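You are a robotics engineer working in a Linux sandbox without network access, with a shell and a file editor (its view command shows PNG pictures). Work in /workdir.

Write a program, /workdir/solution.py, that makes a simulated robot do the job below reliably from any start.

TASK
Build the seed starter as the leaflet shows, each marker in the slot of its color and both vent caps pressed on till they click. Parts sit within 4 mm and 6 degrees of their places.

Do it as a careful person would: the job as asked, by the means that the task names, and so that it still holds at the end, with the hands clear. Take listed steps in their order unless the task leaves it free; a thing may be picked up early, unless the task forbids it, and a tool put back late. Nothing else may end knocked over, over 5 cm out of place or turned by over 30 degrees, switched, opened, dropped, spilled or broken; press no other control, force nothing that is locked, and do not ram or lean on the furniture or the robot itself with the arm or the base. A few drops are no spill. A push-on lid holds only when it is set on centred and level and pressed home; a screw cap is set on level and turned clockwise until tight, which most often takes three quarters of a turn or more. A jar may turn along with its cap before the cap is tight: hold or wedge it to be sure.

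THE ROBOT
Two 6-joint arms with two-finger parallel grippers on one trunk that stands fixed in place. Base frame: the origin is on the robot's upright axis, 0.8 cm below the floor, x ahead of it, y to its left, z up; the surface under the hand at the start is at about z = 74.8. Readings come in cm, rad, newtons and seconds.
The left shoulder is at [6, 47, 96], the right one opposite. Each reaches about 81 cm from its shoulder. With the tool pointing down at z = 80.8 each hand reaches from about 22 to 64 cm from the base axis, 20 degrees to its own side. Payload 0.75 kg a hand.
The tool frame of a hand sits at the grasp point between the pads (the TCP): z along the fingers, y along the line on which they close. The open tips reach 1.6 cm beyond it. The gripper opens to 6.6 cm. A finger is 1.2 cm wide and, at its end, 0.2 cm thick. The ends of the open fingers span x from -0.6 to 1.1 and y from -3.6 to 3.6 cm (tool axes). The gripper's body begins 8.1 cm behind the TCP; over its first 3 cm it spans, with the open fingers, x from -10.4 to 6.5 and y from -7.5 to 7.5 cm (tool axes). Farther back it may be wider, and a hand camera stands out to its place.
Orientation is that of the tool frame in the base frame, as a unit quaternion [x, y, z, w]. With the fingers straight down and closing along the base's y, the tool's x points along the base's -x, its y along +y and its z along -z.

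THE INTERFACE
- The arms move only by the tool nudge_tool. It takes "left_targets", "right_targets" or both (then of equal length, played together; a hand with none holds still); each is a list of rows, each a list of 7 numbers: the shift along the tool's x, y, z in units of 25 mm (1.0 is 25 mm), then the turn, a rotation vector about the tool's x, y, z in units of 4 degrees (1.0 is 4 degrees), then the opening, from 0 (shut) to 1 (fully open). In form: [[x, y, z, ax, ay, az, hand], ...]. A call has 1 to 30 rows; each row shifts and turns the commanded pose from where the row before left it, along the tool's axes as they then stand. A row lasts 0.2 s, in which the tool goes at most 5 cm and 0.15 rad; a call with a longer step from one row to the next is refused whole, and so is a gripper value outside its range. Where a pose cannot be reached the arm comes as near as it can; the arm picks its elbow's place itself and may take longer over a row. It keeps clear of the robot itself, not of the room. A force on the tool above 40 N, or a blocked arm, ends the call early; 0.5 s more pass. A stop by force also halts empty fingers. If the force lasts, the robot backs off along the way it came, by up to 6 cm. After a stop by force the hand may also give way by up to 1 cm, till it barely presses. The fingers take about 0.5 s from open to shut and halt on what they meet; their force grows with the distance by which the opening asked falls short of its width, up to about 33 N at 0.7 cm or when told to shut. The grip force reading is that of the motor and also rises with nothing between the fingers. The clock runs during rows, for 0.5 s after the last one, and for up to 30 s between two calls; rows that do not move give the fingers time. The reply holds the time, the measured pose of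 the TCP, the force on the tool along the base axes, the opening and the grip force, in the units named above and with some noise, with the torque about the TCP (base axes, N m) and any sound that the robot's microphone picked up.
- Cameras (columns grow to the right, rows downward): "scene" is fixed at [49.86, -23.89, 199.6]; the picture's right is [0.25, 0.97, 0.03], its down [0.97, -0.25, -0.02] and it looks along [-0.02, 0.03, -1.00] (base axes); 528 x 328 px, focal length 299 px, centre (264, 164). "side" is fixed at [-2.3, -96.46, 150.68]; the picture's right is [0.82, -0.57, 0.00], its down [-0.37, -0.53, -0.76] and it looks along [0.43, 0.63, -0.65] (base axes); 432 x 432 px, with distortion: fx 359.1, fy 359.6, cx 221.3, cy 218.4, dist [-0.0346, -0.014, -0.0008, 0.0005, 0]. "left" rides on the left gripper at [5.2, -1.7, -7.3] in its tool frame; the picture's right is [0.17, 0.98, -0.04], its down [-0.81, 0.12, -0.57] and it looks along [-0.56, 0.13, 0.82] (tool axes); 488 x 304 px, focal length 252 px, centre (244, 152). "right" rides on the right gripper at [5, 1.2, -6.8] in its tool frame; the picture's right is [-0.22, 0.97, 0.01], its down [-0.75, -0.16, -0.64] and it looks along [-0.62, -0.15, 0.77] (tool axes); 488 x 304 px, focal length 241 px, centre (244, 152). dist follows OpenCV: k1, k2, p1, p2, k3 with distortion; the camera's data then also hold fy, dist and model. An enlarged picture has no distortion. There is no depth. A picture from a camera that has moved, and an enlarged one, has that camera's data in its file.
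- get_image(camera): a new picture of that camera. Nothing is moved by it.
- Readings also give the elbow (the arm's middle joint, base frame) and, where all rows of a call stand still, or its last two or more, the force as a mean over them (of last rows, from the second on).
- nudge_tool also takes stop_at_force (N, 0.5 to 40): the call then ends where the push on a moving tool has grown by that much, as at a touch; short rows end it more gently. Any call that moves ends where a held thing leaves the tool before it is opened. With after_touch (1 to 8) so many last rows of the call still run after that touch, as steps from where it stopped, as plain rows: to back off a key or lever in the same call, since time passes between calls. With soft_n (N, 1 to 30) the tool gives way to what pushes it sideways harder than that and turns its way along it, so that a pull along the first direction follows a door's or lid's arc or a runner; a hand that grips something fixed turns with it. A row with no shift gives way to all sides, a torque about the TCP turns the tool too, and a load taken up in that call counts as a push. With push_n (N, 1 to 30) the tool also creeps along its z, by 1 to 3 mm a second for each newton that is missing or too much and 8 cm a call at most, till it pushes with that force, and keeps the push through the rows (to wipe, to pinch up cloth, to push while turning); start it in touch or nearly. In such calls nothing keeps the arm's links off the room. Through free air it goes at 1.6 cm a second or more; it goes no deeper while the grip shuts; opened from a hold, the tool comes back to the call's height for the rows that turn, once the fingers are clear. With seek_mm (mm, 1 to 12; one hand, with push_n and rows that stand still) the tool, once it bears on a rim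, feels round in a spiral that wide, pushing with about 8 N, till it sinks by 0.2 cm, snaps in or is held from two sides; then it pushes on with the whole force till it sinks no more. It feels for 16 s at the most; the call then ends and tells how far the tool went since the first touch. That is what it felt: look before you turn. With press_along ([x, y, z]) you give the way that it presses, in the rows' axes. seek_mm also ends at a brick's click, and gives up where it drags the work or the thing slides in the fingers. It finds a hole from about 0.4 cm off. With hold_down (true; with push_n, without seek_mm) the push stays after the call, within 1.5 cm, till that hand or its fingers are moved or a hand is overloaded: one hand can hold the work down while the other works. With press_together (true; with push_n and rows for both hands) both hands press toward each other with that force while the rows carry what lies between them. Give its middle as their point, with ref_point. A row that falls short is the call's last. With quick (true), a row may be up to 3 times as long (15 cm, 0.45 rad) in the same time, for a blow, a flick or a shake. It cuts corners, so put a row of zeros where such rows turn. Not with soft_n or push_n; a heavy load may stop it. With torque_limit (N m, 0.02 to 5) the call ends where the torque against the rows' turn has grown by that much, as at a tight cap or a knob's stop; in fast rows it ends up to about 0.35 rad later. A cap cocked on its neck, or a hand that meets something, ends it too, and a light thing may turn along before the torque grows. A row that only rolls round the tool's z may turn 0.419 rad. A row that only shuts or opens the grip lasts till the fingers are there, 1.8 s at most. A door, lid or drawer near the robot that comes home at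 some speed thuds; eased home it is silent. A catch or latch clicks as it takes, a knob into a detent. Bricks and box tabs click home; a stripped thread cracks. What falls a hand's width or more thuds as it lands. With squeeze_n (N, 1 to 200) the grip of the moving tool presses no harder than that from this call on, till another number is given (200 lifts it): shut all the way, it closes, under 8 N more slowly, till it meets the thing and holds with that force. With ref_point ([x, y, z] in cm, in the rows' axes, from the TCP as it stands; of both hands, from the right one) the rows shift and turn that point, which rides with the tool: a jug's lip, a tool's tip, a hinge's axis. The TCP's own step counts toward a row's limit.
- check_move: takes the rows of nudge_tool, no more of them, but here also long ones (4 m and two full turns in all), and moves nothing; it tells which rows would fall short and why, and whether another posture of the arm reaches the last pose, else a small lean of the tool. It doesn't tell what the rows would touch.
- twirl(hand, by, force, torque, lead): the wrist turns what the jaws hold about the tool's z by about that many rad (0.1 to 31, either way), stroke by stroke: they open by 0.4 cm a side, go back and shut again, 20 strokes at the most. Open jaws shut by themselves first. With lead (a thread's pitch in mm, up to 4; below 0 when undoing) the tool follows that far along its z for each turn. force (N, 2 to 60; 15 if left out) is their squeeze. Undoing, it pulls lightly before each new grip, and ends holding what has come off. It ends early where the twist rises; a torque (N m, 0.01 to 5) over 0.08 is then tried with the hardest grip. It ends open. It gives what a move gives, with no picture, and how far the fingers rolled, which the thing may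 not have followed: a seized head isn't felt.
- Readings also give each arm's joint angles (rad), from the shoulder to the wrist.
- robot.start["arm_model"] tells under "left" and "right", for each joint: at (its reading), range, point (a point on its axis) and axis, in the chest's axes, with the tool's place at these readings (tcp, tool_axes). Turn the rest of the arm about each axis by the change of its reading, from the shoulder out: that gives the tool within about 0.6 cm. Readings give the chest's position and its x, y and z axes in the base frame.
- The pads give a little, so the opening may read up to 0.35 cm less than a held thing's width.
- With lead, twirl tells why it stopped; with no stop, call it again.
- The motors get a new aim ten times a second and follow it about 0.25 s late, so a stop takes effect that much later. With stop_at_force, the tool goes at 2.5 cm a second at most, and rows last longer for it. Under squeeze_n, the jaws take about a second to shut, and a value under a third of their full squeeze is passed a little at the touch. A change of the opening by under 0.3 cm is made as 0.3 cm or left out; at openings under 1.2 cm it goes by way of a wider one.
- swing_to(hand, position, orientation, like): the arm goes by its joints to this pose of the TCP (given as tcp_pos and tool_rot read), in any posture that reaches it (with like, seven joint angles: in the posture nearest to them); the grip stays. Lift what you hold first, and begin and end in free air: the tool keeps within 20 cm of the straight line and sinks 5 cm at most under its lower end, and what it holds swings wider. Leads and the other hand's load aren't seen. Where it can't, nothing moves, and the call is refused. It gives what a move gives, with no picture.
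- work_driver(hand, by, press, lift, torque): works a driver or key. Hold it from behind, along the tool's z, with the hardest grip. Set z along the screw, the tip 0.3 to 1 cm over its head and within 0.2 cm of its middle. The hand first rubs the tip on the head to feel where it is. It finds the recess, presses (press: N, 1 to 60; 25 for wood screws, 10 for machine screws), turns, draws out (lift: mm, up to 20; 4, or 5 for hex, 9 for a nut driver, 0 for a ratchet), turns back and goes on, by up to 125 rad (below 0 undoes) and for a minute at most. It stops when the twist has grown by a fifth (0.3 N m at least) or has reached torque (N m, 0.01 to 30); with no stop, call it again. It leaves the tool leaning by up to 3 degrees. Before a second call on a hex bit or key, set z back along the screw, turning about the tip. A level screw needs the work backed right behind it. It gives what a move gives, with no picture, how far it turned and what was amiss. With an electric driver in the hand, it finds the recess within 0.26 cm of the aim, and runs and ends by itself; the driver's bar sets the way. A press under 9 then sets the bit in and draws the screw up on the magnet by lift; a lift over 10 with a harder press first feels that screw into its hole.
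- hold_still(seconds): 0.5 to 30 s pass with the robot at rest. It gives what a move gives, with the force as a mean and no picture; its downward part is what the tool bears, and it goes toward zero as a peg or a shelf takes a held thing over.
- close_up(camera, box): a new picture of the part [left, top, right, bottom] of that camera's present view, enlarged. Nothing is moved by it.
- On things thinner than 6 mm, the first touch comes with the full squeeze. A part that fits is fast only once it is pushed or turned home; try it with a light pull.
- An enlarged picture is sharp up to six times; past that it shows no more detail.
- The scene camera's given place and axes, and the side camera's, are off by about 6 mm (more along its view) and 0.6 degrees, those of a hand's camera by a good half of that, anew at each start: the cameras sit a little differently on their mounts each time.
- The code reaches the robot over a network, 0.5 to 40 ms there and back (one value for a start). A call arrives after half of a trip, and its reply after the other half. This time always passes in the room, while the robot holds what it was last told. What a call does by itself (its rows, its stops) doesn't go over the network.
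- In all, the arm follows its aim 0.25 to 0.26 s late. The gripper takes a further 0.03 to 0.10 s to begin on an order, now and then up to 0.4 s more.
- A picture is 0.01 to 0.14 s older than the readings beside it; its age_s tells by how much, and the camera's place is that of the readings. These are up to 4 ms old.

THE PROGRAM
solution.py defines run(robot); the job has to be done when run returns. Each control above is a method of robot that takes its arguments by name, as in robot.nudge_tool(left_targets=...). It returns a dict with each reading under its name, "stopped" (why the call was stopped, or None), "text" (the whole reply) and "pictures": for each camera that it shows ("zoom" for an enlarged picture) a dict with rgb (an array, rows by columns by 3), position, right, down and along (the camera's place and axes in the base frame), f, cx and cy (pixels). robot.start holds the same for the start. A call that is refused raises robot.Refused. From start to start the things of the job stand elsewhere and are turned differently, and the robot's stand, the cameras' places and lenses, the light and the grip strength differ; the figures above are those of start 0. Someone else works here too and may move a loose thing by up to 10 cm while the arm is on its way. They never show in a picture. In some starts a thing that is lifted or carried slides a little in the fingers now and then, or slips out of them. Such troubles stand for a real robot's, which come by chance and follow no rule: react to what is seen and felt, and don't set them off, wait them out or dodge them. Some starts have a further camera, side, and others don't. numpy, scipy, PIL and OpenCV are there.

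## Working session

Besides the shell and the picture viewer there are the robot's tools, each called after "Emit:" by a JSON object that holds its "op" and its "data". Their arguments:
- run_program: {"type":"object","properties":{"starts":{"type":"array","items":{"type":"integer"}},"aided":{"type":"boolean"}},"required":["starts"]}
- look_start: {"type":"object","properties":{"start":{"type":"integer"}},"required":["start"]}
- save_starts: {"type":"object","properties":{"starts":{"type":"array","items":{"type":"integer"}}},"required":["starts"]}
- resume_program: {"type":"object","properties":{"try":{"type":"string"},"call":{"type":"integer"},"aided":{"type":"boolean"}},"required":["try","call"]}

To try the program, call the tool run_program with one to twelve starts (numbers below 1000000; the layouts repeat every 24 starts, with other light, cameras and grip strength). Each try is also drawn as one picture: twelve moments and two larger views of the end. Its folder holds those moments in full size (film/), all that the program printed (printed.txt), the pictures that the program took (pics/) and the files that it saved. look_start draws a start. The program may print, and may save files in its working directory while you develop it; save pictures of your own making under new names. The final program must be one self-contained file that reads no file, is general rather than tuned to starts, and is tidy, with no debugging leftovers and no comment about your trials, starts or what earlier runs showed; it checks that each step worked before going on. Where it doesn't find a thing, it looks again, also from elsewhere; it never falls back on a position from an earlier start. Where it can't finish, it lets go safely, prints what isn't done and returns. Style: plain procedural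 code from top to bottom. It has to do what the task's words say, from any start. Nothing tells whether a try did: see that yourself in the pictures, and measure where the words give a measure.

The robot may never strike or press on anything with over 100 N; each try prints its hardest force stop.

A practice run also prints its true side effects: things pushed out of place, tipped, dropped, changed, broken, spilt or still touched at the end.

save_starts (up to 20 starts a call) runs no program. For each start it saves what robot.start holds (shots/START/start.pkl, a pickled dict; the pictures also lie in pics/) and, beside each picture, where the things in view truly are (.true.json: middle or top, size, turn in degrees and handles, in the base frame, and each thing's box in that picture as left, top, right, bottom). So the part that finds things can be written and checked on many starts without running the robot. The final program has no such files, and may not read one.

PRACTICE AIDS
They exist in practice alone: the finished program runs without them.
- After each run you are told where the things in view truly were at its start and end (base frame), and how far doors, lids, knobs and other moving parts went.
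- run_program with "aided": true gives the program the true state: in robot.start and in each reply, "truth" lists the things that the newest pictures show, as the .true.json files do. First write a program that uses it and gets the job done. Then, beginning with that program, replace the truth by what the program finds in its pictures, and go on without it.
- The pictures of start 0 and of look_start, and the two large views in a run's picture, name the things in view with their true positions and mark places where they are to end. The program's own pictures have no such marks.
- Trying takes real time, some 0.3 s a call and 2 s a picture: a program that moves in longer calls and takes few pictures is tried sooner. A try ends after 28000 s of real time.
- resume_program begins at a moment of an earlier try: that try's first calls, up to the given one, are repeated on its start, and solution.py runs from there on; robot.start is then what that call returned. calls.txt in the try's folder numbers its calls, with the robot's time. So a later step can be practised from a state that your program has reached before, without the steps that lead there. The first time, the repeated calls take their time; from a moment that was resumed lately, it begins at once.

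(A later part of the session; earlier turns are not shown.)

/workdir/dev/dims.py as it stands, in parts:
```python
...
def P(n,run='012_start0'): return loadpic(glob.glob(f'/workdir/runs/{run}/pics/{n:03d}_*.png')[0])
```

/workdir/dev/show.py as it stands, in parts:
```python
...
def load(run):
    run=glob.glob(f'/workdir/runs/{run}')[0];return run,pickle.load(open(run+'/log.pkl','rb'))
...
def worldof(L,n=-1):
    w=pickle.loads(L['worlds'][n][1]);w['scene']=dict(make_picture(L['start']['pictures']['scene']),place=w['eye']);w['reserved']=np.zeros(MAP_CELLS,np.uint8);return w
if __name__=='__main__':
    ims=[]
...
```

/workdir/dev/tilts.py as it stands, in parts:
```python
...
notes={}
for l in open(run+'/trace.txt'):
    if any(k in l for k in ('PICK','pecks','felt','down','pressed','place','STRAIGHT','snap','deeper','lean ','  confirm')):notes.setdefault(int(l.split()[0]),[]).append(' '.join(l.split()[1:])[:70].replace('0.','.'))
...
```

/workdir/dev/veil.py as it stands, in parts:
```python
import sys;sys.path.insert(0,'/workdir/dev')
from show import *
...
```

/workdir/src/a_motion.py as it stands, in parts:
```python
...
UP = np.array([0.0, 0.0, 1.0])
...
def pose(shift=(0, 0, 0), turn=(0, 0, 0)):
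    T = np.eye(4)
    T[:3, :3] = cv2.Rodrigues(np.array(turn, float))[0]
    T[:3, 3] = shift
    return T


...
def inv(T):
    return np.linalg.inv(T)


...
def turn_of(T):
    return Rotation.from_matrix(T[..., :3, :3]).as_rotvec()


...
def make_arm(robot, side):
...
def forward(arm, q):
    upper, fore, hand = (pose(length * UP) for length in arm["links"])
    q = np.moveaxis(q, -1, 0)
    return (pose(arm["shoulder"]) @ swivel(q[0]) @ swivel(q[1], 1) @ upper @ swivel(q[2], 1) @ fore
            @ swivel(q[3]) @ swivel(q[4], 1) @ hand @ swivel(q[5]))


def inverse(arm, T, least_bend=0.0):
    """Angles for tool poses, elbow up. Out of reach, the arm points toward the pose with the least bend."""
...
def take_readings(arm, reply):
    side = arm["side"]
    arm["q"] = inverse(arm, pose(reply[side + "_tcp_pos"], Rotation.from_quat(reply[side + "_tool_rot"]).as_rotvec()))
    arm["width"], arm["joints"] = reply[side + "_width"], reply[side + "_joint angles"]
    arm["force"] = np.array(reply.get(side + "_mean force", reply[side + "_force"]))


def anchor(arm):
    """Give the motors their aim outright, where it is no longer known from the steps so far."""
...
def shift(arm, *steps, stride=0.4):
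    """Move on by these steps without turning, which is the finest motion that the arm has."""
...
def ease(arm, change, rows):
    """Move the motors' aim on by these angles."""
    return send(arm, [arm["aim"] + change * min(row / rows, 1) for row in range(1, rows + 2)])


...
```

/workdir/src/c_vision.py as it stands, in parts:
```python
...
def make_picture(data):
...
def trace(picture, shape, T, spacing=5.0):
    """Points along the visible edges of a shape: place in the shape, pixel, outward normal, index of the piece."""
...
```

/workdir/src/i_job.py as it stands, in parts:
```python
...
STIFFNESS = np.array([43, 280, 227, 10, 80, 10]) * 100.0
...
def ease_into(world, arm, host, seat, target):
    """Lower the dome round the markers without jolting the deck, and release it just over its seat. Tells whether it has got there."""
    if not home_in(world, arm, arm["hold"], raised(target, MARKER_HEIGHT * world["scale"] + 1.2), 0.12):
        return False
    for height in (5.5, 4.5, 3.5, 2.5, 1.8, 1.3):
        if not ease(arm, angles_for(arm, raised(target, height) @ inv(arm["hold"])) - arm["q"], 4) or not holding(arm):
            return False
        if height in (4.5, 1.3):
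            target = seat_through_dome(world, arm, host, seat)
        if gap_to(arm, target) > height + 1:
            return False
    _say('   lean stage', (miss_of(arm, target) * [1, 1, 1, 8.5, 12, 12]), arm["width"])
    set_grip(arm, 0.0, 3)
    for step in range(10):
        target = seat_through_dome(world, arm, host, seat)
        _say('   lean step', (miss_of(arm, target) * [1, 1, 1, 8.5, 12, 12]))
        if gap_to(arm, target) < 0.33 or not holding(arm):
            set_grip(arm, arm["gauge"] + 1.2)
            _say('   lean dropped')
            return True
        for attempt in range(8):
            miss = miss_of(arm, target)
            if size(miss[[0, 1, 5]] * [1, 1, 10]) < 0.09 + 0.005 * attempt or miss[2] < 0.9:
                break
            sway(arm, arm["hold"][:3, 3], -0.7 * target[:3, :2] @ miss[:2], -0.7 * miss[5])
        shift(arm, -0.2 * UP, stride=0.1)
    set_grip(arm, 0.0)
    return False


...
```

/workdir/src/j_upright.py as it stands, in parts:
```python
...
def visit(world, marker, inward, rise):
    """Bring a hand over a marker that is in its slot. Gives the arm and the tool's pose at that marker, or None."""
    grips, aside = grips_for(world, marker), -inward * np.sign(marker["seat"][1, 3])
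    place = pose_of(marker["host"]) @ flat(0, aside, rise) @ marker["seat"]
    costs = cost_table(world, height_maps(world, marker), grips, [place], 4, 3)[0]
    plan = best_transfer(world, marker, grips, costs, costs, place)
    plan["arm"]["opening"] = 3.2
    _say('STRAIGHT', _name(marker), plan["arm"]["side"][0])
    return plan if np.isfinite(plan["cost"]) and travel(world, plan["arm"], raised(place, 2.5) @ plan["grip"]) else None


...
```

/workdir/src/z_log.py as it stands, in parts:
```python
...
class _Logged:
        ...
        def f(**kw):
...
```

```bash
cd /workdir && cat > dev/pushes.py <<'E'
import sys;sys.path.insert(0,'/workdir/dev')
from show import *
NM=dict(red='tomato',yellow='squash',lime='basil',orange='carrot',pink='radish',blue='aster')
from collections import defaultdict
M=defaultdict(list);P=[];V=[]
for r in sys.argv[1:]:
    run,L=load(r.replace('_','_start'))
    def tr(i,c):
        for k in (i-1,i-2,i-3):
            for x in L['log'][k].get('r',{}).get('truth') or []:
                if x['name']==NM[c]+' marker':return int(x['tilt'])
    face=None
    for l in open(run+'/trace.txt'):
        w=l.split()
        if len(w)<3:continue
        if w[1]=='STRAIGHT':c=w[2];face=None
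        elif w[1]=='lean' and w[2]=='face':face=float(w[3])
        elif w[1]=='lean' and w[2]=='veil':
            s=np.array(w[4:],int);k=s.argmax()%5 if len(s) else -1;t=tr(int(w[0]),w[3])
            V.append('%s:%d'%(t,s.max()) + ('' if t is not None and (k in(0,4))==(t>4) else '!%s'%s))
        elif w[1]=='lean' and len(w)==3 and w[2][-1].isdigit():
            t=tr(int(w[0]),c);v=float(w[2]);M[t].append(abs(v))
            if face is not None:P.append((face,last,v*np.sign(last),t));face=None
            last=v
for t in M:print(t,len(M[t]),np.percentile(M[t],[0,10,50,90,100]).round(1))
print(' '.join('%.2f:%.0f>%.1f(%s)'%(f,abs(a),b,t) for f,a,b,t in sorted(P,key=lambda p:p[0])))
print(*V)
E
python3 dev/pushes.py 059_118 060_118 061_112 062_119
```

```text
6 88 [4.8 5.2 5.5 5.8 6. ]
3 14 [2.3 2.5 2.8 3.  3.1]
0 48 [0.  0.1 0.4 0.7 0.8]
2 39 [1.1 1.6 2.  2.5 2.6]
1 37 [0.1 0.9 1.4 1.6 1.8]
5 4 [3.9 3.9 4.  4.6 4.7]
None 26 [0.3 0.4 1.1 5.6 5.6]
4 6 [3.5 3.6 3.7 3.9 3.9]
-0.07:3>-2.5(2) -0.06:4>-5.9(6) -0.04:5>-1.8(2) -0.04:6>-2.5(2) -0.04:6>-2.9(3) -0.03:5>-2.6(2) -0.02:6>-5.2(6) -0.01:5>-1.8(1) -0.01:4>-2.6(3) 0.00:6>-2.0(2) 0.02:6>-2.4(3) 0.02:5>-2.0(2) 0.03:3>-1.6(1) 0.03:6>-1.7(2) 0.03:6>-2.1(2) 0.04:3>-1.5(1) 0.04:6>-1.2(1) 0.04:6>-1.4(None) 0.05:6>-1.2(1) 0.05:5>-0.7(0) 0.06:6>-2.0(2) 0.06:5>2.8(3) 0.06:6>-1.4(1) 0.07:6>-1.8(2) 0.07:4>-1.2(1) 0.07:5>3.9(4) 0.07:6>-1.2(1) 0.07:6>-0.4(None) 0.07:5>-1.6(1) 0.08:6>-0.9(1) 0.08:5>-2.4(2) 0.08:4>-1.9(2) 0.09:6>-1.2(None) 0.09:5>-1.4(1) 0.09:6>-1.5(1) 0.10:6>-0.2(0) 0.11:5>-0.8(0) 0.11:5>-0.4(0) 0.11:3>-1.8(2) 0.11:3>-2.2(2) 0.11:6>-1.4(1) 0.12:6>-0.9(1) 0.12:6>-1.5(1) 0.13:6>-0.9(1) 0.14:5>0.1(1) 0.14:6>-1.2(1) 0.15:5>-0.2(0) 0.15:5>-1.5(1) 0.15:5>-1.3(1) 0.16:5>4.7(5) 0.16:5>3.9(5) 0.16:6>-1.6(1) 0.17:5>-1.0(None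) 0.18:6>-0.5(0) 0.18:5>3.8(4) 0.18:4>-5.4(6) 0.20:6>5.6(None) 0.23:6>5.6(6) 0.26:5>5.3(6)
6:98 None:98![98 46 74 62 30] 6:98 6:100 6:42 6:94 1:100 None:98![68 90 98 72 55] 1:100 3:100 0:83 0:96 6:98 None:100![ 49  89 100  70  52] 6:96 2:98 0:83 0:94 1:100 None:98![45 89 98 98 46] 3:96 2:98 0:98 0:99 0:95 None:91![31 84 91 88 79] 6:98 4:98 0:83 0:97 6:98 None:97![63 63 46 54 97] 6:86 6:85 6:94 6:95 5:95 None:97![69 95 97 60 45] 6:95 1:96 0:98 6:96 0:94 None:99![60 60 98 99 64] 1:84 6:91 1:91 6:96 0:94 None:96![59 59 96 89 61] 0:94 2:90 0:100 3:88 3:92 None:91![65 67 91 91 60] 0:96 2:63 0:100 6:95
```

```bash
cd /workdir && cat > dev/lag.py <<'E'
import sys;sys.path.insert(0,'/workdir/dev')
from show import *
run,L=load(sys.argv[1].replace('_','_start'))
st=[int(l.split()[0]) for l in open(run+'/trace.txt') if 'lean stage' in l]
for k in sys.argv[2:]:
    a=st[int(k)]-5;last=None
    for i in range(a,a+38):
        c=L['log'][i]
        if 'aim' not in c:continue
        if last:
            da=c['aim']-last['aim']
            if abs(da).max()>.04:break
            print(*(da*1e3).round().astype(int),'|',*((c['q']-last['q'])*1e3).round().astype(int),'|',*((c['aim']-c['q'])*1e3).round().astype(int))
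        last=c
    print()
E
python3 dev/lag.py 062_119 0 4; python3 dev/lag.py 061_112 1
```

```text
0 2 26 -3 -34 9 | 0 0 17 -3 -28 9 | -2 -18 9 -5 -10 10
-1 6 24 -1 -25 5 | 0 -1 28 -2 -32 12 | -2 -11 5 -3 -3 3
0 11 7 1 -6 -3 | 0 5 13 0 -11 0 | -3 -5 -1 -2 2 0
0 0 0 0 0 0 | 0 -1 2 0 -2 0 | -3 -5 -3 -2 4 0
0 1 4 0 -5 2 | 1 3 13 -1 -7 0 | -3 -6 -13 -1 6 2
0 2 4 0 -5 2 | 0 -2 3 0 -6 -1 | -3 -3 -12 -2 7 5
0 2 4 0 -5 2 | 0 0 0 0 0 0 | -3 -2 -8 -2 1 6
0 2 4 0 -5 2 | 1 -1 8 -2 -8 3 | -3 1 -12 0 4 4
0 2 4 0 -5 2 | 0 1 1 -3 4 4 | -3 1 -9 2 -5 2
0 2 4 0 -5 2 | 0 -1 2 1 -3 0 | -3 4 -8 1 -7 3
0 2 4 0 -5 2 | 0 2 -2 -2 -1 -1 | -3 4 -2 3 -11 6
0 2 3 0 -5 2 | 0 8 -1 2 -7 5 | -3 -2 3 0 -10 2
0 2 3 0 -5 1 | 0 1 -1 0 0 0 | -3 -1 7 0 -15 4
0 2 3 0 -5 1 | 0 1 -2 0 -3 0 | -3 -1 13 -1 -17 5
0 0 0 0 0 0 | 0 0 0 0 0 0 | -3 -1 13 -1 -17 5
3 -22 -19 1 17 -5 | 0 -1 2 0 -1 0 | 0 -22 -8 0 1 0

1 -3 27 -6 -28 -1 | 1 1 12 -8 -18 -1 | -2 -36 -1 1 1 -2
0 -2 33 2 -31 2 | 0 -3 44 1 -43 1 | -1 -35 -12 3 13 -2
1 4 1 1 -2 2 | 1 0 -1 -2 -1 1 | -1 -31 -11 6 11 0
0 0 0 0 0 0 | 0 -2 8 3 -6 0 | -1 -30 -18 3 18 0
0 1 5 0 -6 1 | 0 -1 3 1 -4 0 | -1 -28 -16 2 16 0
0 1 5 0 -6 1 | 0 1 3 -1 -6 1 | -1 -28 -14 2 16 0
0 0 0 1 2 2 | 0 1 -7 1 18 0 | -1 -29 -7 2 0 3
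0 0 0 0 -6 0 | 0 0 -11 2 -3 1 | 0 -29 4 0 -3 2
0 0 0 0 4 -2 | 1 1 5 0 -6 -1 | -1 -30 -2 0 7 1
0 0 0 -1 4 0 | 0 -2 12 -2 4 0 | 0 -28 -13 1 8 0
0 0 0 0 -6 0 | 0 -1 1 -2 -8 1 | -1 -27 -14 3 9 -1
0 1 5 0 -6 1 | 0 2 -3 1 0 -3 | 0 -27 -6 1 4 2
0 1 5 0 -6 1 | 1 2 1 -2 -7 2 | -1 -29 -2 4 5 1
0 0 0 1 4 1 | 0 -2 10 2 -4 2 | -1 -26 -12 3 13 1
0 1 5 0 -6 1 | 0 0 1 1 -2 2 | 0 -26 -8 2 9 0
0 1 5 0 -6 1 | 0 0 11 -1 -7 1 | 0 -25 -13 2 10 -1
0 1 5 0 -6 1 | 0 -1 1 -1 -3 0 | -1 -23 -10 3 7 -1
0 1 5 0 -6 1 | 0 1 5 -1 -8 1 | -1 -23 -10 3 10 -1
0 1 5 0 -6 1 | 0 0 12 0 -11 4 | -1 -22 -17 4 16 -4
0 0 0 0 0 0 | 0 -1 2 1 -3 0 | -1 -21 -18 3 18 -4
1 -2 12 -3 -18 4 | 0 1 7 -1 -13 -1 | 0 -24 -13 1 13 1
0 0 0 0 0 0 | 0 0 0 0 0 0 | 0 -24 -13 1 13 1

1 9 21 1 -29 6 | -1 1 21 0 -27 6 | 1 -30 8 2 -5 3
2 13 15 0 -21 4 | 0 -1 30 2 -30 5 | 3 -16 -6 0 5 2
1 17 -4 -3 -4 2 | 0 11 -7 0 8 2 | 4 -10 -4 -4 -7 3
0 0 0 0 0 0 | 1 1 -1 -2 0 1 | 3 -11 -2 -2 -7 2
0 0 0 0 -2 -2 | -1 4 -6 2 3 -1 | 4 -15 4 -4 -11 1
0 1 4 0 -5 1 | 1 0 1 -3 -4 2 | 3 -13 7 -1 -13 0
0 1 4 0 -5 1 | -1 7 -6 3 3 -2 | 4 -18 17 -4 -21 3
0 1 4 0 -5 1 | 0 1 -1 -2 -8 0 | 4 -18 22 -2 -18 5
0 0 0 2 8 -3 | 0 -2 15 0 -6 -1 | 4 -16 7 0 -4 3
0 2 4 0 -5 1 | 0 0 -1 -1 -3 0 | 4 -15 12 0 -7 3
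0 0 0 3 3 0 | 0 2 -2 2 10 -1 | 4 -17 14 1 -14 5
0 0 0 2 -3 1 | 0 1 -1 0 0 0 | 4 -18 15 3 -17 5
0 0 0 2 -2 1 | 0 4 -2 3 -11 1 | 4 -22 17 2 -8 5
0 2 4 0 -5 1 | -1 -1 7 1 -8 0 | 5 -19 14 1 -6 6
0 2 4 0 -5 1 | 1 1 10 -2 -9 1 | 4 -18 8 2 -2 6
0 0 0 0 0 0 | 0 -1 1 1 -2 0 | 4 -18 7 1 0 6
-4 -5 -12 -1 0 -6 | 0 2 -4 0 7 -1 | 0 -25 -2 0 -7 1
0 0 0 0 0 0 | 0 0 0 0 0 0 | 0 -25 -2 0 -7 1
```

```bash
cd /workdir && cat > /tmp/q.py <<'E'
import sys;sys.path.insert(0,'/workdir/dev')
from show import *
run,L=load('062_start119')
st=[int(l.split()[0]) for l in open(run+'/trace.txt') if 'lean stage' in l]
w=worldof(L);arm=w['arms'][1]
a=st[4]-3;q0=None
for i in range(a,a+22):
    c=L['log'][i];r=c['r']
    if c['name']=='get_image':
        d=dict(r['pictures']['right'],rgb=np.zeros((4,4,3)));q=inverse(arm,make_picture(d)['read']@inv(arm['bracket']));x=''
    else:q=c['q'];x=(np.array(r['right_joint angles'])*1e3).round().astype(int),len(c['kw']['right_targets']),r['right_force'],r['clock']
    q0=q if q0 is None else q0
    print(c['name'][:3],*((q-q0)*1e3).round().astype(int),*x)
print(L['log'][a+5]['r']['text'][:900])
E
python3 /tmp/q.py
```

```text
nud 0 0 0 0 0 0 [  874   841     0   822  -122  1419 -2044] 5 [10.6, 12.2, -1.1] 2115.1
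nud 1 0 -1 -2 -1 1 [  874   841     0   822  -122  1417 -2044] 5 [9.0, 10.8, -1.0] 2116.7
get 0 0 1 -1 -2 0
nud 0 -1 7 1 -7 1 [  874   841     0   827  -120  1412 -2044] 4 [10.0, 12.1, -1.3] 2118.2
get 0 0 4 1 -5 0
nud 0 -3 10 2 -11 1 [  874   840     0   829  -120  1410 -2044] 4 [7.7, 9.8, -1.6] 2119.7
get 0 -1 7 1 -8 0
nud 0 -2 13 1 -17 2 [  874   840     0   834  -120  1401 -2044] 4 [9.2, 10.7, -2.2] 2121.2
get 0 0 10 1 -15 0
nud 0 -1 6 3 1 2 [  874   840     0   829  -120  1417 -2042] 3 [-4.8, -4.6, -3.5] 2122.6
nud 0 0 -4 4 -2 3 [  874   840     0   819  -119  1415 -2042] 4 [4.0, 5.2, -0.3] 2123.9
nud 0 0 1 4 -7 2 [  874   840     0   826  -119  1408 -2042] 4 [7.9, 9.1, -0.7] 2125.2
nud 0 -2 12 3 -4 2 [  874   840     0   833  -120  1415 -2042] 4 [1.7, 1.1, -2.7] 2126.5
nud 0 -3 13 1 -12 3 [  874   840     0   831  -120  1408 -2042] 4 [5.2, 5.6, -2.5] 2127.8
nud 0 -2 10 2 -12 1 [  874   840     0   831  -120  1407 -2042] 4 [4.0, 5.1, -0.5] 2129.2
get 0 -1 9 0 -11 1
nud 1 0 11 0 -19 2 [  874   840     0   836  -120  1396 -2042] 4 [7.5, 8.8, -0.9] 2130.7
get 0 0 13 0 -20 1
nud 0 -2 21 2 -23 5 [  874   840     0   841  -120  1398 -2039] 4 [3.2, 4.4, -2.3] 2132.2
nud 0 -2 22 3 -25 6 [  874   840     0   841  -120  1395 -2039] 4 [7.2, 9.3, -2.0] 2133.5
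get 0 0 18 1 -22 4
nud 0 -1 33 2 -32 7 [  874   840     0   853  -120  1386 -2037] 4 [2.0, 3.1, -1.6] 2135.0
clock: 2119.7
left_tcp_pos: [6.41, 22.35, 102.24]
left_tool_rot: [0.717, 0.697, 0.011, 0.001]
left_force: [1.7, -5.4, 2.1]
left_ft_torque: [-0.07, 0.04, -0.09]
left_width: 3.17
left_finger_force: 0.1
left_joint angles: [1.567, -0.354, 0.0, 2.058, -0.017, 1.452, -0.031]
left_elbow: [6.0, 51.79, 126.19]
right_tcp_pos: [44.64, -4.43, 88.86]
right_tool_rot: [0.992, -0.104, 0.067, 0.006]
right_force: [7.7, 9.8, -1.6]
right_ft_torque: [-0.06, 0.03, 0.06]
right_width: 4.12
right_finger_force: 5.0
right_joint angles: [0.874, 0.84, 0.0, 0.829, -0.12, 1.41, -2.044]
right_elbow: [22.89, -26.8, 111.61]
right joints allow a turn about the tool's z of: [5.061, -0.873]
chest position: [0.0, 0.0, 96.01]
chest axes: [[1.0, 0.0, 0.0], [0.0, 1.0, 0.0], [0.0, 0.0, 1.0]]
```

```bash
cd /workdir && cat > /tmp/q.py <<'E'
import sys;sys.path.insert(0,'/workdir/dev')
from show import *
for r_ in ('062_start119','052_start120'):
  run,L=load(r_)
  last={};n=0
  for i,c in enumerate(L['log']):
    r=c.get('r',{})
    if c['name']!='nudge_tool' or not r:continue
    s='left' if 'left_targets' in c['kw'] else 'right';rows=np.array(c['kw'][s+'_targets'])
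    now=np.r_[np.array(r[s+'_joint angles'])*1e3,r[s+'_force']]
    if abs(rows[:,:6]).max()<1e-6 and s in last and (c['kw'].get('squeeze_n')==3 or r[s+'_width']<.1) and n<12:print(i,c['kw'].get('squeeze_n'),(now-last[s]).round().astype(int));n+=1
    last[s]=now
E
python3 /tmp/q.py; head -c 1500 dev/sw.py; ls old bak | head -40; ls dev/exp*.py | xargs -n1 head -3 | cut -c1-150
```

```text
181 3 [ 0  0  0  1 -2  0  0  1  0  0]
224 3 [ -2   0   0   0   0 -10   0   6   8   1]
272 3 [ 0  0  0  0  0  0  0 -2 -3  0]
538 3 [ 0  5  0  0 -4  6  0 -8 -8 -3]
704 3 [ 0  0  0  5  2 -5  0  1  1  0]
912 3 [ 0  0  0  0 -2 -4  2  4  3  0]
973 3 [ 0  0  0  0  3 -3  0  4  6  1]
1039 3 [ 0  2  0 -1 -2  0  0  0  0 -1]
762 200 [ 2 -2  0  2 -9  0  0  0  0  1]
796 200 [ 0 -3  0 -2  2 -1  0  2  1  2]
import sys;sys.path.insert(0,'/workdir/dev')
from show import *
run,L=load(sys.argv[1].replace('_','_start'));last=None
for i,c in enumerate(L['log'],1):
    if 'aim' not in c:continue
    if last is not None and int(sys.argv[2])<=i<=int(sys.argv[3]):
        da=c['aim']-last['aim'];dq=c['q']-last['q']
        if len(sys.argv)>4 or abs(dq[:3]).max()<.004:print(i,'da',*(da[3:5]*1e3).round().astype(int),'dq',*(dq*1e3).round(1),'lag',*((c['aim']-c['q'])[3:5]*1e3).round().astype(int),end=' | ' if i%2 else '\n')
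    last=c
bak:
src10
src11
src12
src5
src6
src7
src8
src9

old:
a_motion.py
b_shapes.py
c_vision.py
z_log.py
def run(robot):
    arms={s:make_arm(robot,s) for s in('left','right')}
    rng=np.random.default_rng(1)

def proj(c,P):
    d=np.array(P,float)-c['position']; z=d@np.array(c['along'])

def proj(c,P):
    d=np.array(P,float)-c['position']; z=d@np.array(c['along'])

def proj(c,P):
    d=np.array(P,float)-c['position']; z=d@np.array(c['along'])

def run(robot):
    arms={s:make_arm(robot,s) for s in('left','right')}

def run(robot):
    arms={s:make_arm(robot,s) for s in('left','right')}
"""Builds the seed starter: legs, deck, pots, markers, dome and vent caps go onto the reservoir in that order.

Lengths are in cm, angles in rad; a pose is a 4 x 4 matrix in the base frame unless said otherwise.
import numpy as np, time, pickle
from scipy.spatial.transform import Rotation as Rot
LOG=[]
```

```bash
cd /workdir && cat src/a_motion.py > solution.py && cat >> solution.py <<'E'
import pickle
def run(robot):
    out=[]
    def note(tag,r):out.append((tag,r['clock'],r['right_joint angles'],r['right_force'],r['right_ft_torque'],r['right_tcp_pos'],r['right_tool_rot']))
    def pic(tag):
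        r=robot.get_image(camera='right');p=r['pictures']['right'];out.append(('pic'+tag,r.get('clock'),p['position'],p['along'],p['right']))
    P=dict(hand='right',position=[44.6,-4.4,96],orientation=[0.992,-0.104,0.067,0.006])
    note('swing',robot.swing_to(**P))
    for n in (1,4,12):
        for k in range(20):note('zero%d'%n,robot.nudge_tool(right_targets=[[0]*6+[.5]]*n))
    for k in range(12):note('still',robot.hold_still(seconds=1))
    for k in range(12):note('other',robot.nudge_tool(left_targets=[[0]*6+[.5]]*4))
    for k in range(12):note('swing',robot.swing_to(**P))
    for k in range(12):note('stop',robot.nudge_tool(right_targets=[[0]*6+[.5]]*4,stop_at_force=30))
    for k in range(12):note('soft',robot.nudge_tool(right_targets=[[0]*6+[.5]]*4,soft_n=30))
    pickle.dump(out,open('noise.pkl','wb'))
E
```

```text
(no output)
```

Emit:
{"op": "resume_program", "data": {"try": "052_start119", "call": 2}}

```text
start 119: the program ran to its end; ended at 180 s after 121 calls; force stops 0; side effects: none; picture: runs/063_start119/film.png
truly, at the start (base frame, cm): water reservoir middle [47.9, -6.3, 75.7], turned -73.0 degrees; deck leg middle [31.0, -11.3, 76.7], turned 14.0 degrees; deck leg middle [64.5, -20.8, 76.7], turned 66.0 degrees; deck leg middle [60.5, -23.8, 76.7], turned 4.0 degrees; deck leg middle [36.3, -21.8, 76.7], turned -172.0 degrees; pot deck middle [65.6, 28.2, 75.5], turned -86.0 degrees; sown pot middle [46.9, 18.0, 77.2], turned 72.0 degrees; tomato marker middle [35.4, -37.4, 77.6], turned -108.0 degrees; sown pot middle [47.2, 27.9, 77.2], turned 21.0 degrees; squash marker middle [39.1, -26.1, 77.6], turned -108.0 degrees; sown pot middle [30.1, 23.5, 77.2], turned 88.0 degrees; basil marker middle [32.7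, -44.8, 77.6], turned -108.0 degrees; sown pot middle [32.1, 15.4, 77.2], turned 174.0 degrees; carrot marker middle [37.8, -29.9, 77.6], turned -108.0 degrees; sown pot middle [32.8, -0.7, 77.2], turned 68.0 degrees; radish marker middle [33.9, -41.1, 77.6], turned -108.0 degrees
truly, at the end (base frame, cm): water reservoir middle [47.9, -6.3, 75.7], turned -73.0 degrees; deck leg middle [31.0, -11.3, 76.7], turned 14.0 degrees; deck leg middle [64.5, -20.8, 76.7], turned 66.0 degrees; deck leg middle [60.5, -23.8, 76.7], turned 4.0 degrees; deck leg middle [36.3, -21.8, 76.7], turned -172.0 degrees; pot deck middle [65.6, 28.2, 75.5], turned -86.0 degrees; sown pot middle [46.9, 18.0, 77.2], turned 72.0 degrees; tomato marker middle [35.4, -37.4, 77.6], turned -108.0 degrees; sown pot middle [47.2, 27.9, 77.2], turned 21.0 degrees; squash marker middle [39.1, -26.1, 77.6], turned -108.0 degrees; sown pot middle [30.1, 23.5, 77.2], turned 88.0 degrees; basil marker middle [32.7, -44.8, 77.6], turned -108.0 degrees; sown pot middle [32.1, 15.4, 77.2], turned 174.0 degrees; carrot marker middle [37.8, -29.9, 77.6], turned -108.0 degrees; sown pot middle [32.8, -0.7, 77.2], turned 68.0 degrees; radish marker middle [33.9, -41.1, 77.6], turned -108.0 degrees
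```

```bash
cd /workdir && python3 - <<'E'
import pickle,numpy as np,itertools
o=pickle.load(open('runs/063_start119/noise.pkl','rb'))
q0=np.array(o[0][2])
for tag,g in itertools.groupby(o,key=lambda x:x[0]):
    g=list(g);q=((np.array([x[2] for x in g])-q0)*1e3).round().astype(int)
    print(tag,'sd',q.std(0).round(1),'F',np.std([x[3] for x in g],0).round(1),'tcp',np.std([x[5] for x in g],0).round(2));print('  el',*q[:,3]);print('  wr',*q[:,5])
E
```

```text
swing sd [0. 0. 0. 0. 0. 0. 0.] F [0. 0. 0.] tcp [0. 0. 0.]
  el 0
  wr 0
zero1 sd [0. 0. 0. 0. 0. 0. 0.] F [0.6 0.6 0.5] tcp [0. 0. 0.]
  el 3 3 3 3 3 3 3 3 3 3 3 3 3 3 3 3 3 3 3 3
  wr -11 -11 -11 -11 -11 -11 -11 -11 -11 -11 -11 -11 -11 -11 -11 -11 -11 -11 -11 -11
zero4 sd [0. 0. 0. 0. 0. 0. 0.] F [0.5 0.5 0.6] tcp [0. 0. 0.]
  el 3 3 3 3 3 3 3 3 3 3 3 3 3 3 3 3 3 3 3 3
  wr -11 -11 -11 -11 -11 -11 -11 -11 -11 -11 -11 -11 -11 -11 -11 -11 -11 -11 -11 -11
zero12 sd [0.  0.  0.  0.  0.  0.  0.7] F [0.5 0.4 0.4] tcp [0. 0. 0.]
  el 3 3 3 3 3 3 3 3 3 3 3 3 3 3 3 3 3 3 3 3
  wr -9 -9 -9 -9 -9 -9 -9 -9 -9 -9 -9 -9 -9 -9 -9 -9 -9 -9 -9 -9
still sd [0. 0. 0. 0. 0. 0. 0.] F [0.5 0.5 0.4] tcp [0. 0. 0.]
  el 3 3 3 3 3 3 3 3 3 3 3 3
  wr -9 -9 -9 -9 -9 -9 -9 -9 -9 -9 -9 -9
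other sd [0. 0. 0. 0. 0. 0. 0.] F [0.4 0.4 0.5] tcp [0. 0. 0.]
  el 3 3 3 3 3 3 3 3 3 3 3 3
  wr -9 -9 -9 -9 -9 -9 -9 -9 -9 -9 -9 -9
swing sd [0. 0. 0. 0. 0. 0. 0.] F [0.5 0.5 0.5] tcp [0. 0. 0.]
  el 3 3 3 3 3 3 3 3 3 3 3 3
  wr -9 -9 -9 -9 -9 -9 -9 -9 -9 -9 -9 -9
stop sd [0. 0. 0. 0. 0. 0. 0.] F [0.4 0.5 0.4] tcp [0. 0. 0.]
  el 3 3 3 3 3 3 3 3 3 3 3 3
  wr -9 -9 -9 -9 -9 -9 -9 -9 -9 -9 -9 -9
soft sd [0. 0. 0. 0. 0. 0. 0.] F [0.5 0.4 0.5] tcp [0. 0. 0.]
  el 3 3 3 3 3 3 3 3 3 3 3 3
  wr -9 -9 -9 -9 -9 -9 -9 -9 -9 -9 -9 -9
```

```bash
cd /workdir && cat src/a_motion.py > solution.py && cat >> solution.py <<'E'
import pickle,time
def run(robot):
    out=[]
    r=robot.swing_to(hand='right',position=[44.6,-4.4,92],orientation=[0.992,-0.104,0.067,0.006])
    import types
    arm=make_arm(types.SimpleNamespace(start=dict(r,arm_model=AM)),'right');arm['robot']=robot
    arm['aim']=inverse(arm,pose([44.6,-4.4,92],Rotation.from_quat([0.992,-0.104,0.067,0.006]).as_rotvec()))
    def watch(tag):
        js=[arm['joints']];fs=[arm['force']]
        for k in range(3):
            r=robot.hold_still(seconds=.5);take_readings(arm,r);js.append(arm['joints']);fs.append(arm['force'])
        out.append((tag,arm['aim'].copy(),np.array(js),np.array(fs)))
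    watch('go')
    for k in range(6):shift(arm,-.2*UP,stride=.1);watch('shift')
    for d in (2,-6,4,4,-6,3,3,3,-3,-3):ease(arm,np.r_[0,0,0,0,d*1e-3,0],3);watch('w%d'%d)
    for k in range(10):ease(arm,np.r_[0,4e-3,0,0,-3e-3,0],3);watch('sh')
    for k in range(6):ease(arm,np.r_[0,0,5e-3,0,-2e-3,0],3);watch('el')
    pickle.dump(out,open('noise.pkl','wb'))
E
python3 - >> solution.py <<'E'
import pickle
print('AM=',repr(pickle.load(open('/workdir/runs/052_start119/log.pkl','rb'))['start']['arm_model']))
E
tail -c 200 solution.py
```

```text
9997]], 'slides': [False, False, False, False, False, False, False], 'tcp': [32.33, -14.04, 4.27], 'tool_axes': [[-0.9999, -0.0065, 0.0146], [-0.0067, 0.9998, -0.0172], [-0.0145, -0.0173, -0.9997]]}}
```

Emit:
{"op": "resume_program", "data": {"try": "052_start119", "call": 2}}

```text
start 119: the program ran to its end; ended at 148 s after 132 calls; force stops 0; side effects: none; picture: runs/064_start119/film.png
truly, at the start (base frame, cm): water reservoir middle [47.9, -6.3, 75.7], turned -73.0 degrees; deck leg middle [31.0, -11.3, 76.7], turned 14.0 degrees; deck leg middle [64.5, -20.8, 76.7], turned 66.0 degrees; deck leg middle [60.5, -23.8, 76.7], turned 4.0 degrees; deck leg middle [36.3, -21.8, 76.7], turned -172.0 degrees; pot deck middle [65.6, 28.2, 75.5], turned -86.0 degrees; sown pot middle [46.9, 18.0, 77.2], turned 72.0 degrees; tomato marker middle [35.4, -37.4, 77.6], turned -108.0 degrees; sown pot middle [47.2, 27.9, 77.2], turned 21.0 degrees; squash marker middle [39.1, -26.1, 77.6], turned -108.0 degrees; sown pot middle [30.1, 23.5, 77.2], turned 88.0 degrees; basil marker middle [32.7, -44.8, 77.6], turned -108.0 degrees; sown pot middle [32.1, 15.4, 77.2], turned 174.0 degrees; carrot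 marker middle [37.8, -29.9, 77.6], turned -108.0 degrees; sown pot middle [32.8, -0.7, 77.2], turned 68.0 degrees; radish marker middle [33.9, -41.1, 77.6], turned -108.0 degrees
truly, at the end (base frame, cm): water reservoir middle [47.9, -6.3, 75.7], turned -73.0 degrees; deck leg middle [31.0, -11.3, 76.7], turned 14.0 degrees; deck leg middle [64.5, -20.8, 76.7], turned 66.0 degrees; deck leg middle [60.5, -23.8, 76.7], turned 4.0 degrees; deck leg middle [36.3, -21.8, 76.7], turned -172.0 degrees; pot deck middle [65.6, 28.2, 75.5], turned -86.0 degrees; sown pot middle [46.9, 18.0, 77.2], turned 72.0 degrees; tomato marker middle [35.4, -37.4, 77.6], turned -108.0 degrees; sown pot middle [47.2, 27.9, 77.2], turned 21.0 degrees; squash marker middle [39.1, -26.1, 77.6], turned -108.0 degrees; sown pot middle [30.1, 23.5, 77.2], turned 88.0 degrees; basil marker middle [32.7, -44.8, 77.6], turned -108.0 degrees; sown pot middle [32.1, 15.4, 77.2], turned 174.0 degrees; carrot marker middle [37.8, -29.9, 77.6], turned -108.0 degrees; sown pot middle [32.8, -0.7, 77.2], turned 68.0 degrees; radish marker middle [33.9, -41.1, 77.6], turned -108.0 degrees
```

```bash
cd /workdir && python3 - <<'E'
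import pickle,numpy as np
o=pickle.load(open('runs/064_start119/noise.pkl','rb'))
a0=o[0][1];q0=o[0][2][-1]
for tag,a,js,fs in o:
    q=((js-q0)*1e3).round().astype(int);a=((a-a0)*1e3).round().astype(int)
    print('%-5s'%tag,'aim',a[1],a[2],a[4],'| sh',*q[:,1],'| el',*q[:,3],'| wr',*q[:,5])
E
```

```text
go    aim 0 0 0 | sh 0 0 0 0 | el 0 0 0 0 | wr 0 0 0 0
shift aim 0 7 -7 | sh 0 0 0 0 | el 0 0 0 0 | wr -9 -9 -9 -9
shift aim 0 13 -13 | sh 0 0 0 0 | el 0 0 0 0 | wr -12 -12 -12 -12
shift aim 0 19 -19 | sh 0 0 0 0 | el 5 5 5 5 | wr -19 -19 -19 -19
shift aim 1 25 -26 | sh 0 0 0 0 | el 12 12 12 12 | wr -25 -25 -25 -25
shift aim 1 31 -32 | sh 6 6 6 6 | el 12 12 12 12 | wr -26 -26 -26 -26
shift aim 2 37 -38 | sh 6 6 6 6 | el 24 24 24 24 | wr -39 -39 -39 -39
w2    aim 2 37 -36 | sh 6 6 6 6 | el 24 24 24 24 | wr -39 -39 -39 -39
w-6   aim 2 37 -42 | sh 11 11 11 11 | el 24 24 24 24 | wr -33 -33 -33 -33
w4    aim 2 37 -38 | sh 11 11 11 11 | el 28 28 28 28 | wr -39 -39 -39 -39
w4    aim 2 37 -34 | sh 11 11 11 11 | el 28 28 28 28 | wr -39 -39 -39 -39
w-6   aim 2 37 -40 | sh 12 12 12 12 | el 21 21 21 21 | wr -32 -32 -32 -32
w3    aim 2 37 -37 | sh 12 12 12 12 | el 21 21 21 21 | wr -32 -32 -32 -32
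w3    aim 2 37 -34 | sh 12 12 12 12 | el 21 21 21 21 | wr -33 -33 -33 -33
w3    aim 2 37 -31 | sh 12 12 12 12 | el 22 22 22 22 | wr -21 -21 -21 -21
w-3   aim 2 37 -34 | sh 12 12 12 12 | el 22 22 22 22 | wr -21 -21 -21 -21
w-3   aim 2 37 -37 | sh 19 19 19 19 | el 19 19 19 19 | wr -33 -33 -33 -33
sh    aim 6 37 -40 | sh 19 19 19 19 | el 17 17 17 17 | wr -30 -30 -30 -30
sh    aim 10 37 -43 | sh 19 19 19 19 | el 17 17 17 17 | wr -37 -37 -37 -37
sh    aim 14 37 -46 | sh 21 21 21 21 | el 17 17 17 17 | wr -40 -40 -40 -40
sh    aim 18 37 -49 | sh 32 32 32 32 | el 15 15 15 15 | wr -35 -35 -35 -35
sh    aim 22 37 -52 | sh 32 32 32 32 | el 15 15 15 15 | wr -46 -46 -46 -46
sh    aim 26 37 -55 | sh 39 39 39 39 | el 15 15 15 15 | wr -47 -47 -47 -47
sh    aim 30 37 -58 | sh 40 40 40 40 | el 21 21 21 21 | wr -53 -53 -53 -53
sh    aim 34 37 -61 | sh 40 40 40 40 | el 22 22 22 22 | wr -60 -60 -60 -60
sh    aim 38 37 -64 | sh 47 47 47 47 | el 22 22 22 22 | wr -60 -60 -60 -60
sh    aim 42 37 -67 | sh 56 56 56 56 | el 19 19 19 19 | wr -56 -56 -56 -56
el    aim 42 42 -69 | sh 56 56 56 56 | el 19 19 19 19 | wr -61 -61 -61 -61
el    aim 42 47 -71 | sh 56 56 56 56 | el 22 22 22 22 | wr -67 -67 -67 -67
el    aim 42 52 -73 | sh 60 60 60 60 | el 22 22 22 22 | wr -58 -58 -58 -58
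el    aim 42 57 -75 | sh 60 60 60 60 | el 29 29 29 29 | wr -68 -68 -68 -68
el    aim 42 62 -77 | sh 60 60 60 60 | el 33 33 33 33 | wr -65 -65 -65 -65
el    aim 42 67 -79 | sh 60 60 60 60 | el 40 40 40 40 | wr -70 -70 -70 -70
```

```bash
cd /workdir && cat > dev/ikerr.py <<'E'
import sys;sys.path.insert(0,'/workdir/dev')
from show import *
def errs(L,arm,side):
    out=[]
    for i,c in enumerate(L['log']):
        if 'aim' not in c or side+'_targets' not in c['kw']:continue
        r=c['r'];j=np.array(r[side+'_joint angles'])[[0,1,3,4,5,6]]
        T=forward(arm,c['q']);N=forward(arm,c['q']+1e-4*np.eye(6))
        J=np.c_[(N-T)[:,:3,3]/100,turn_of(N@inv(T))]/1e-4
        tau=J@np.r_[r[side+'_force'],r[side+'_ft_torque']]
        out.append((i,j,c['q'],tau,c['aim'],np.array(c['kw'][side+'_targets'])))
    return out
if __name__=='__main__':
    run,L=load(sys.argv[1].replace('_','_start'));arm=worldof(L)['arms'][1]
    o=[x for x in errs(L,arm,'right') if int(sys.argv[2])<=x[0]<=int(sys.argv[3])]
    off=np.mean([x[2]-x[1] for x in o],0)
    E=np.array([x[1]+off-x[3]/STIFFNESS*100-x[4] for x in o]);E-=E.mean(0)
    T0=forward(arm,o[0][4])
    for x,e in zip(o,E):
        A,B=forward(arm,x[4]),forward(arm,x[4]+e)
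        print(x[0],len(x[5]),'cmd',*((A-T0)[:3,3]*10).round(1),*(turn_of(A@inv(T0))*1e3).round().astype(int),'| dq',*(e*1e3).round().astype(int),'| mm',*((B-A)[:3,3]*10).round(1),'| rot',*(turn_of(B@inv(A))*1e3).round().astype(int))
E
python3 dev/ikerr.py 062_119 701 740
```

```text
701 5 cmd 0.0 0.0 0.0 0 0 0 | dq 1 9 9 14 15 3 | mm -5.9 -2.2 -8.5 | rot -16 32 -5
702 5 cmd -0.4 0.4 -2.3 -1 2 -1 | dq -3 5 6 1 10 -1 | mm -1.1 -3.9 -4.9 | rot -16 14 -4
704 4 cmd -0.4 0.4 -2.3 -1 2 -1 | dq -4 5 13 5 9 -4 | mm -2.1 -4.7 -7.0 | rot -18 21 -2
706 4 cmd -0.4 0.5 -4.3 -1 2 -1 | dq -7 2 6 -7 5 0 | mm 2.6 -5.5 -2.7 | rot -14 3 -8
708 4 cmd -0.4 0.5 -6.3 -1 2 -1 | dq 1 0 6 3 6 -4 | mm -2.4 -1.4 -2.3 | rot -8 11 4
710 3 cmd -0.8 0.2 -6.4 -2 5 -4 | dq -2 -7 -21 -20 -30 2 | mm 10.8 4.9 12.2 | rot 32 -52 0
711 4 cmd -0.1 1.1 -6.3 3 1 -3 | dq -1 2 -14 -1 5 -9 | mm 1.6 1.0 3.1 | rot 3 -5 7
712 4 cmd -0.6 0.4 -6.4 -1 4 -2 | dq 2 3 -2 9 7 -3 | mm -2.9 1.0 -1.2 | rot -1 11 3
713 4 cmd -1.0 -0.4 -6.4 -5 6 -2 | dq 13 -3 -7 -2 -14 -6 | mm -2.4 8.1 4.6 | rot 17 -17 20
714 4 cmd -0.2 0.6 -6.3 0 2 -2 | dq 7 -2 -4 -4 -2 -3 | mm -1.4 3.0 2.5 | rot 3 -8 10
715 4 cmd -0.2 0.6 -8.3 0 2 -2 | dq -1 1 -7 -7 0 0 | mm 2.6 -0.3 2.1 | rot 0 -10 0
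717 4 cmd -0.2 0.6 -10.3 0 2 -2 | dq 0 1 -3 -4 8 -1 | mm 0.1 -1.2 0.6 | rot -7 0 1
719 4 cmd -0.9 0.2 -10.4 -2 5 -4 | dq -3 -3 -5 -9 -8 0 | mm 4.6 -0.0 4.1 | rot 7 -17 -2
720 4 cmd -0.9 0.2 -12.4 -2 5 -4 | dq -9 -2 -4 -7 9 6 | mm 4.3 -4.9 2.7 | rot -6 -4 -15
722 4 cmd -0.9 0.2 -14.4 -2 5 -4 | dq -4 -4 -4 -8 -13 3 | mm 5.3 0.4 4.3 | rot 12 -20 -5
724 4 cmd -0.9 0.2 -16.4 -2 5 -4 | dq 1 -4 -8 7 -10 8 | mm 0.9 4.3 4.6 | rot 22 -8 -7
726 4 cmd -0.9 0.2 -18.4 -2 5 -4 | dq 0 -4 1 7 5 5 | mm -1.7 0.2 1.5 | rot 4 7 -7
728 4 cmd -0.9 0.2 -20.4 -2 5 -4 | dq -1 -3 8 9 -4 4 | mm -1.7 0.0 -1.3 | rot 4 8 -5
730 4 cmd -0.9 0.2 -20.4 -2 5 -4 | dq 9 -3 7 23 -6 0 | mm -7.5 6.0 -1.0 | rot 16 16 7
731 2 cmd -0.5 1.1 -22.6 3 -2 -4 | dq -12 5 10 -9 4 -3 | mm 4.4 -8.6 -5.8 | rot -20 5 -9
732 4 cmd -0.5 1.1 -22.6 3 -2 -4 | dq 6 2 9 17 6 3 | mm -7.3 1.5 -4.8 | rot -3 24 0
733 6 cmd -6.4 3.9 33.4 26 -23 5 | dq 5 -4 10 -5 -22 1 | mm 0.1 3.2 -0.2 | rot 9 -13 7
735 17 cmd 52.0 -82.2 30.0 297 164 -1553 | dq 3 9 -3 -10 7 3 | mm -0.7 -0.7 -4.3 | rot -15 5 2
738 9 cmd -81.1 -45.1 23.6 293 173 -1543 | dq 1 -2 -4 -2 10 -6 | mm -0.7 -0.6 2.0 | rot -4 0 8
```

```bash
cd /workdir && cat > dev/mkx <<'X'
#!/bin/bash
cd /workdir; cat src/a_motion.py > solution.py; cat >> solution.py <<'E'
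import pickle,types
def run(robot):
    out=[]
    r=robot.swing_to(hand='right',position=[44.6,-4.4,92],orientation=[0.992,-0.104,0.067,0.006])
    arm=make_arm(types.SimpleNamespace(start=dict(r,arm_model=AM)),'right');arm['robot']=robot
    arm['aim']=inverse(arm,pose([44.6,-4.4,92],Rotation.from_quat([0.992,-0.104,0.067,0.006]).as_rotvec()))
    def note(tag,r=None):
        if r:take_readings(arm,r)
        out.append((tag,arm['aim'].copy(),arm['joints']));pickle.dump(out,open('noise.pkl','wb'))
E
cat >> solution.py
python3 -c "
import pickle
print('AM=',repr(pickle.load(open('/workdir/runs/052_start119/log.pkl','rb'))['start']['arm_model']))" >> solution.py
X
chmod +x dev/mkx; cat > dev/rdx.py <<'E'
import pickle,numpy as np,itertools,glob
o=pickle.load(open(sorted(glob.glob('/workdir/runs/*/noise.pkl'))[-1],'rb'))
q0=np.array(o[0][2])
for tag,g in itertools.groupby(o,key=lambda x:x[0]):
    q=((np.array([x[2] for x in g])-q0)*1e3).round().astype(int)
    print(tag);print('  sh',*q[:,1]);print('  el',*q[:,3]);print('  wr',*q[:,5])
E
dev/mkx <<'E'
    N=lambda rows,**k:robot.nudge_tool(right_targets=rows,**k)
    for k in range(5):note('zero',N([[0]*6+[1]]*3))
    for k in range(12):note('tiny',N([[1e-9]*6+[1]]*3))
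    for k in range(10):note('grip',N([[0]*6+[.5+.5*(k%2)]]*3))
    for k in range(12):note('small',N([[0,.008,0,0,0,0,1],[0,-.008,0,0,0,0,1],[0]*6+[1]]))
    for k in range(12):note('big',N([[0,0,-.4,0,0,0,1],[0,0,.4,0,0,0,1],[0]*6+[1],[0]*6+[1]]))
    for k in range(30):ease(arm,np.r_[0,0,0,0,1e-3,0],1);note('wrist')
    for k in range(30):arm['aim']=arm['aim']-np.r_[0,0,0,0,1e-3,0];anchor(arm);note('swing')
E
```

```text
(no output)
```

Emit:
{"op": "resume_program", "data": {"try": "052_start119", "call": 2}}

```text
start 119: the program ran to its end; ended at 117 s after 112 calls; force stops 0; side effects: none; picture: runs/065_start119/film.png
truly, at the start (base frame, cm): water reservoir middle [47.9, -6.3, 75.7], turned -73.0 degrees; deck leg middle [31.0, -11.3, 76.7], turned 14.0 degrees; deck leg middle [64.5, -20.8, 76.7], turned 66.0 degrees; deck leg middle [60.5, -23.8, 76.7], turned 4.0 degrees; deck leg middle [36.3, -21.8, 76.7], turned -172.0 degrees; pot deck middle [65.6, 28.2, 75.5], turned -86.0 degrees; sown pot middle [46.9, 18.0, 77.2], turned 72.0 degrees; tomato marker middle [35.4, -37.4, 77.6], turned -108.0 degrees; sown pot middle [47.2, 27.9, 77.2], turned 21.0 degrees; squash marker middle [39.1, -26.1, 77.6], turned -108.0 degrees; sown pot middle [30.1, 23.5, 77.2], turned 88.0 degrees; basil marker middle [32.7, -44.8, 77.6], turned -108.0 degrees; sown pot middle [32.1, 15.4, 77.2], turned 174.0 degrees; carrot marker middle [37.8, -29.9, 77.6], turned -108.0 degrees; sown pot middle [32.8, -0.7, 77.2], turned 68.0 degrees; radish marker middle [33.9, -41.1, 77.6], turned -108.0 degrees
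truly, at the end (base frame, cm): water reservoir middle [47.9, -6.3, 75.7], turned -73.0 degrees; deck leg middle [31.0, -11.3, 76.7], turned 14.0 degrees; deck leg middle [64.5, -20.8, 76.7], turned 66.0 degrees; deck leg middle [60.5, -23.8, 76.7], turned 4.0 degrees; deck leg middle [36.3, -21.8, 76.7], turned -172.0 degrees; pot deck middle [65.6, 28.2, 75.5], turned -86.0 degrees; sown pot middle [46.9, 18.0, 77.2], turned 72.0 degrees; tomato marker middle [35.4, -37.4, 77.6], turned -108.0 degrees; sown pot middle [47.2, 27.9, 77.2], turned 21.0 degrees; squash marker middle [39.1, -26.1, 77.6], turned -108.0 degrees; sown pot middle [30.1, 23.5, 77.2], turned 88.0 degrees; basil marker middle [32.7, -44.8, 77.6], turned -108.0 degrees; sown pot middle [32.1, 15.4, 77.2], turned 174.0 degrees; carrot marker middle [37.8, -29.9, 77.6], turned -108.0 degrees; sown pot middle [32.8, -0.7, 77.2], turned 68.0 degrees; radish marker middle [33.9, -41.1, 77.6], turned -108.0 degrees
```

```bash
cd /workdir && python3 dev/rdx.py
```

```text
zero
  sh 0 0 0 0 0
  el 0 0 0 0 0
  wr 0 0 0 0 0
tiny
  sh 0 0 0 0 0 0 0 0 0 0 0 0
  el 0 0 0 0 0 0 0 0 0 0 0 0
  wr 0 0 0 0 0 0 0 0 0 0 0 0
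grip
  sh 0 0 0 0 0 0 0 0 0 0
  el 0 0 0 0 0 0 0 0 0 0
  wr 0 0 0 0 0 0 0 0 0 0
small
  sh 0 4 4 4 4 4 4 4 4 4 4 4
  el 0 -6 -6 -6 -6 -6 -6 -6 -4 -2 -2 -2
  wr 0 1 1 3 3 3 3 3 -5 -5 -5 -2
big
  sh 4 4 4 4 4 4 4 11 11 11 11 11
  el 1 3 -2 -4 -13 -13 -13 -21 -25 -25 -20 -7
  wr -5 -7 -4 -4 5 5 1 15 14 19 10 1
wrist
  sh 11 11 11 11 11 11 11 11 11 11 11 11 11 11 11 11 11 11 11 11 11 11 11 11 11 11 11 11 11 11
  el -7 -7 -7 -7 -7 -2 -2 1 1 1 1 -4 -4 -4 -4 -4 -7 -18 -18 -18 -14 -14 -4 -4 -2 -6 -7 -7 -2 -2
  wr 5 5 5 3 3 -2 -2 1 8 8 7 15 15 15 15 15 19 29 28 28 26 26 21 21 21 31 31 31 26 26
swing
  sh 11 11 11 11 11 11 11 11 11 11 11 11 11 11 11 11 11 11 11 11 11 11 11 11 11 11 11 11 11 11
  el -2 -7 -7 -7 -7 -7 -7 -7 -7 -7 -7 -16 -18 -18 -18 -11 -11 -11 -11 -11 -13 -13 -13 -18 -20 -20 -11 -11 -11 -11
  wr 26 31 31 31 31 31 31 28 28 28 28 29 31 31 31 14 14 14 14 14 19 19 19 21 21 21 3 3 3 5
```

```bash
cd /workdir && for r in 030_1 030_10 030_8 044_74 044_80 044_82 044_84 054_118; do echo "== $r"; ./tl $r | grep -B1 -A0 "PICK dome\|PICK cap" | grep -o "PICK \w*\|<[0-9]*>\|felt\|snap\|down" | tr '\n' ' ' | cut -c1-420; echo; done
```

```text
== 030_1
PICK lime <66166> <66266> <66166> <66066> <88088> down <66166> <66066> PICK dome <55855> <66766> felt <66766> felt <66666> PICK cap <66066> down <77077> <66666> <66766> snap <66666> PICK cap down <66766> <66666> snap 

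== 030_10
PICK yellow <07666> <01666> <00666> <00777> <80888> down <60666> PICK dome <77234> <77777> <88888> <58588> <88288> <77677> <77677> <88588> <77677> down <66677> felt <77677> <66677> PICK cap <66666> <66766> down <66677> <66666> <77677> snap <66666> PICK cap PICK FAILED PICK cap <77677> <66766> down <66666> <66677> <77677> <66666> snap <66766> <66677> 

== 030_8
PICK yellow <676866> <696866> <616866> <656866> <616866> <818586> down <602666> PICK dome down <606666> felt PICK cap down PICK cap PICK FAILED PICK cap down <706766> <606666> snap PICK cap down down <706766> <606666> snap 

== 044_74
PICK orange <66616> <66606> <66616> <55515> down <66666> PICK dome <88858> <77767> felt <66666> <66676> down <66666> PICK cap down <77767> <66666> <66676> snap <66666> PICK cap down <77766> <66666> snap 

== 044_80
PICK yellow <66926> <61926> <60926> <61936> <61966> down <60966> PICK dome <70967> felt <60966> PICK cap <60976> <60966> down <60976> <60966> <70966> <70967> snap <60966> PICK cap <60976> down <66966> snap 

== 044_82
<33333> PICK cap down down PICK yellow <65606> <61606> <82588> down <82588> <66612> PICK dome <67677> <66666> felt PICK cap <76766> down <66666> <76766> <66666> snap <76766> PICK cap down <66666> <76766> <66666> snap 

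== 044_84
PICK yellow <67666> <60666> <61666> <60666> <61666> down <60666> PICK dome <88444> <77666> felt <66666> PICK cap down snap PICK cap <66777> felt <66666> snap 

== 054_118
<13406> <16406> <06406> <05406> <06406> <04406> <06406> PICK dome <06605> <16616> <06666> <06667> down <06666> PICK cap down <07767> snap <06666> PICK cap <07767> down <16666> <06666> <66666> snap <67767> <66666> 
```

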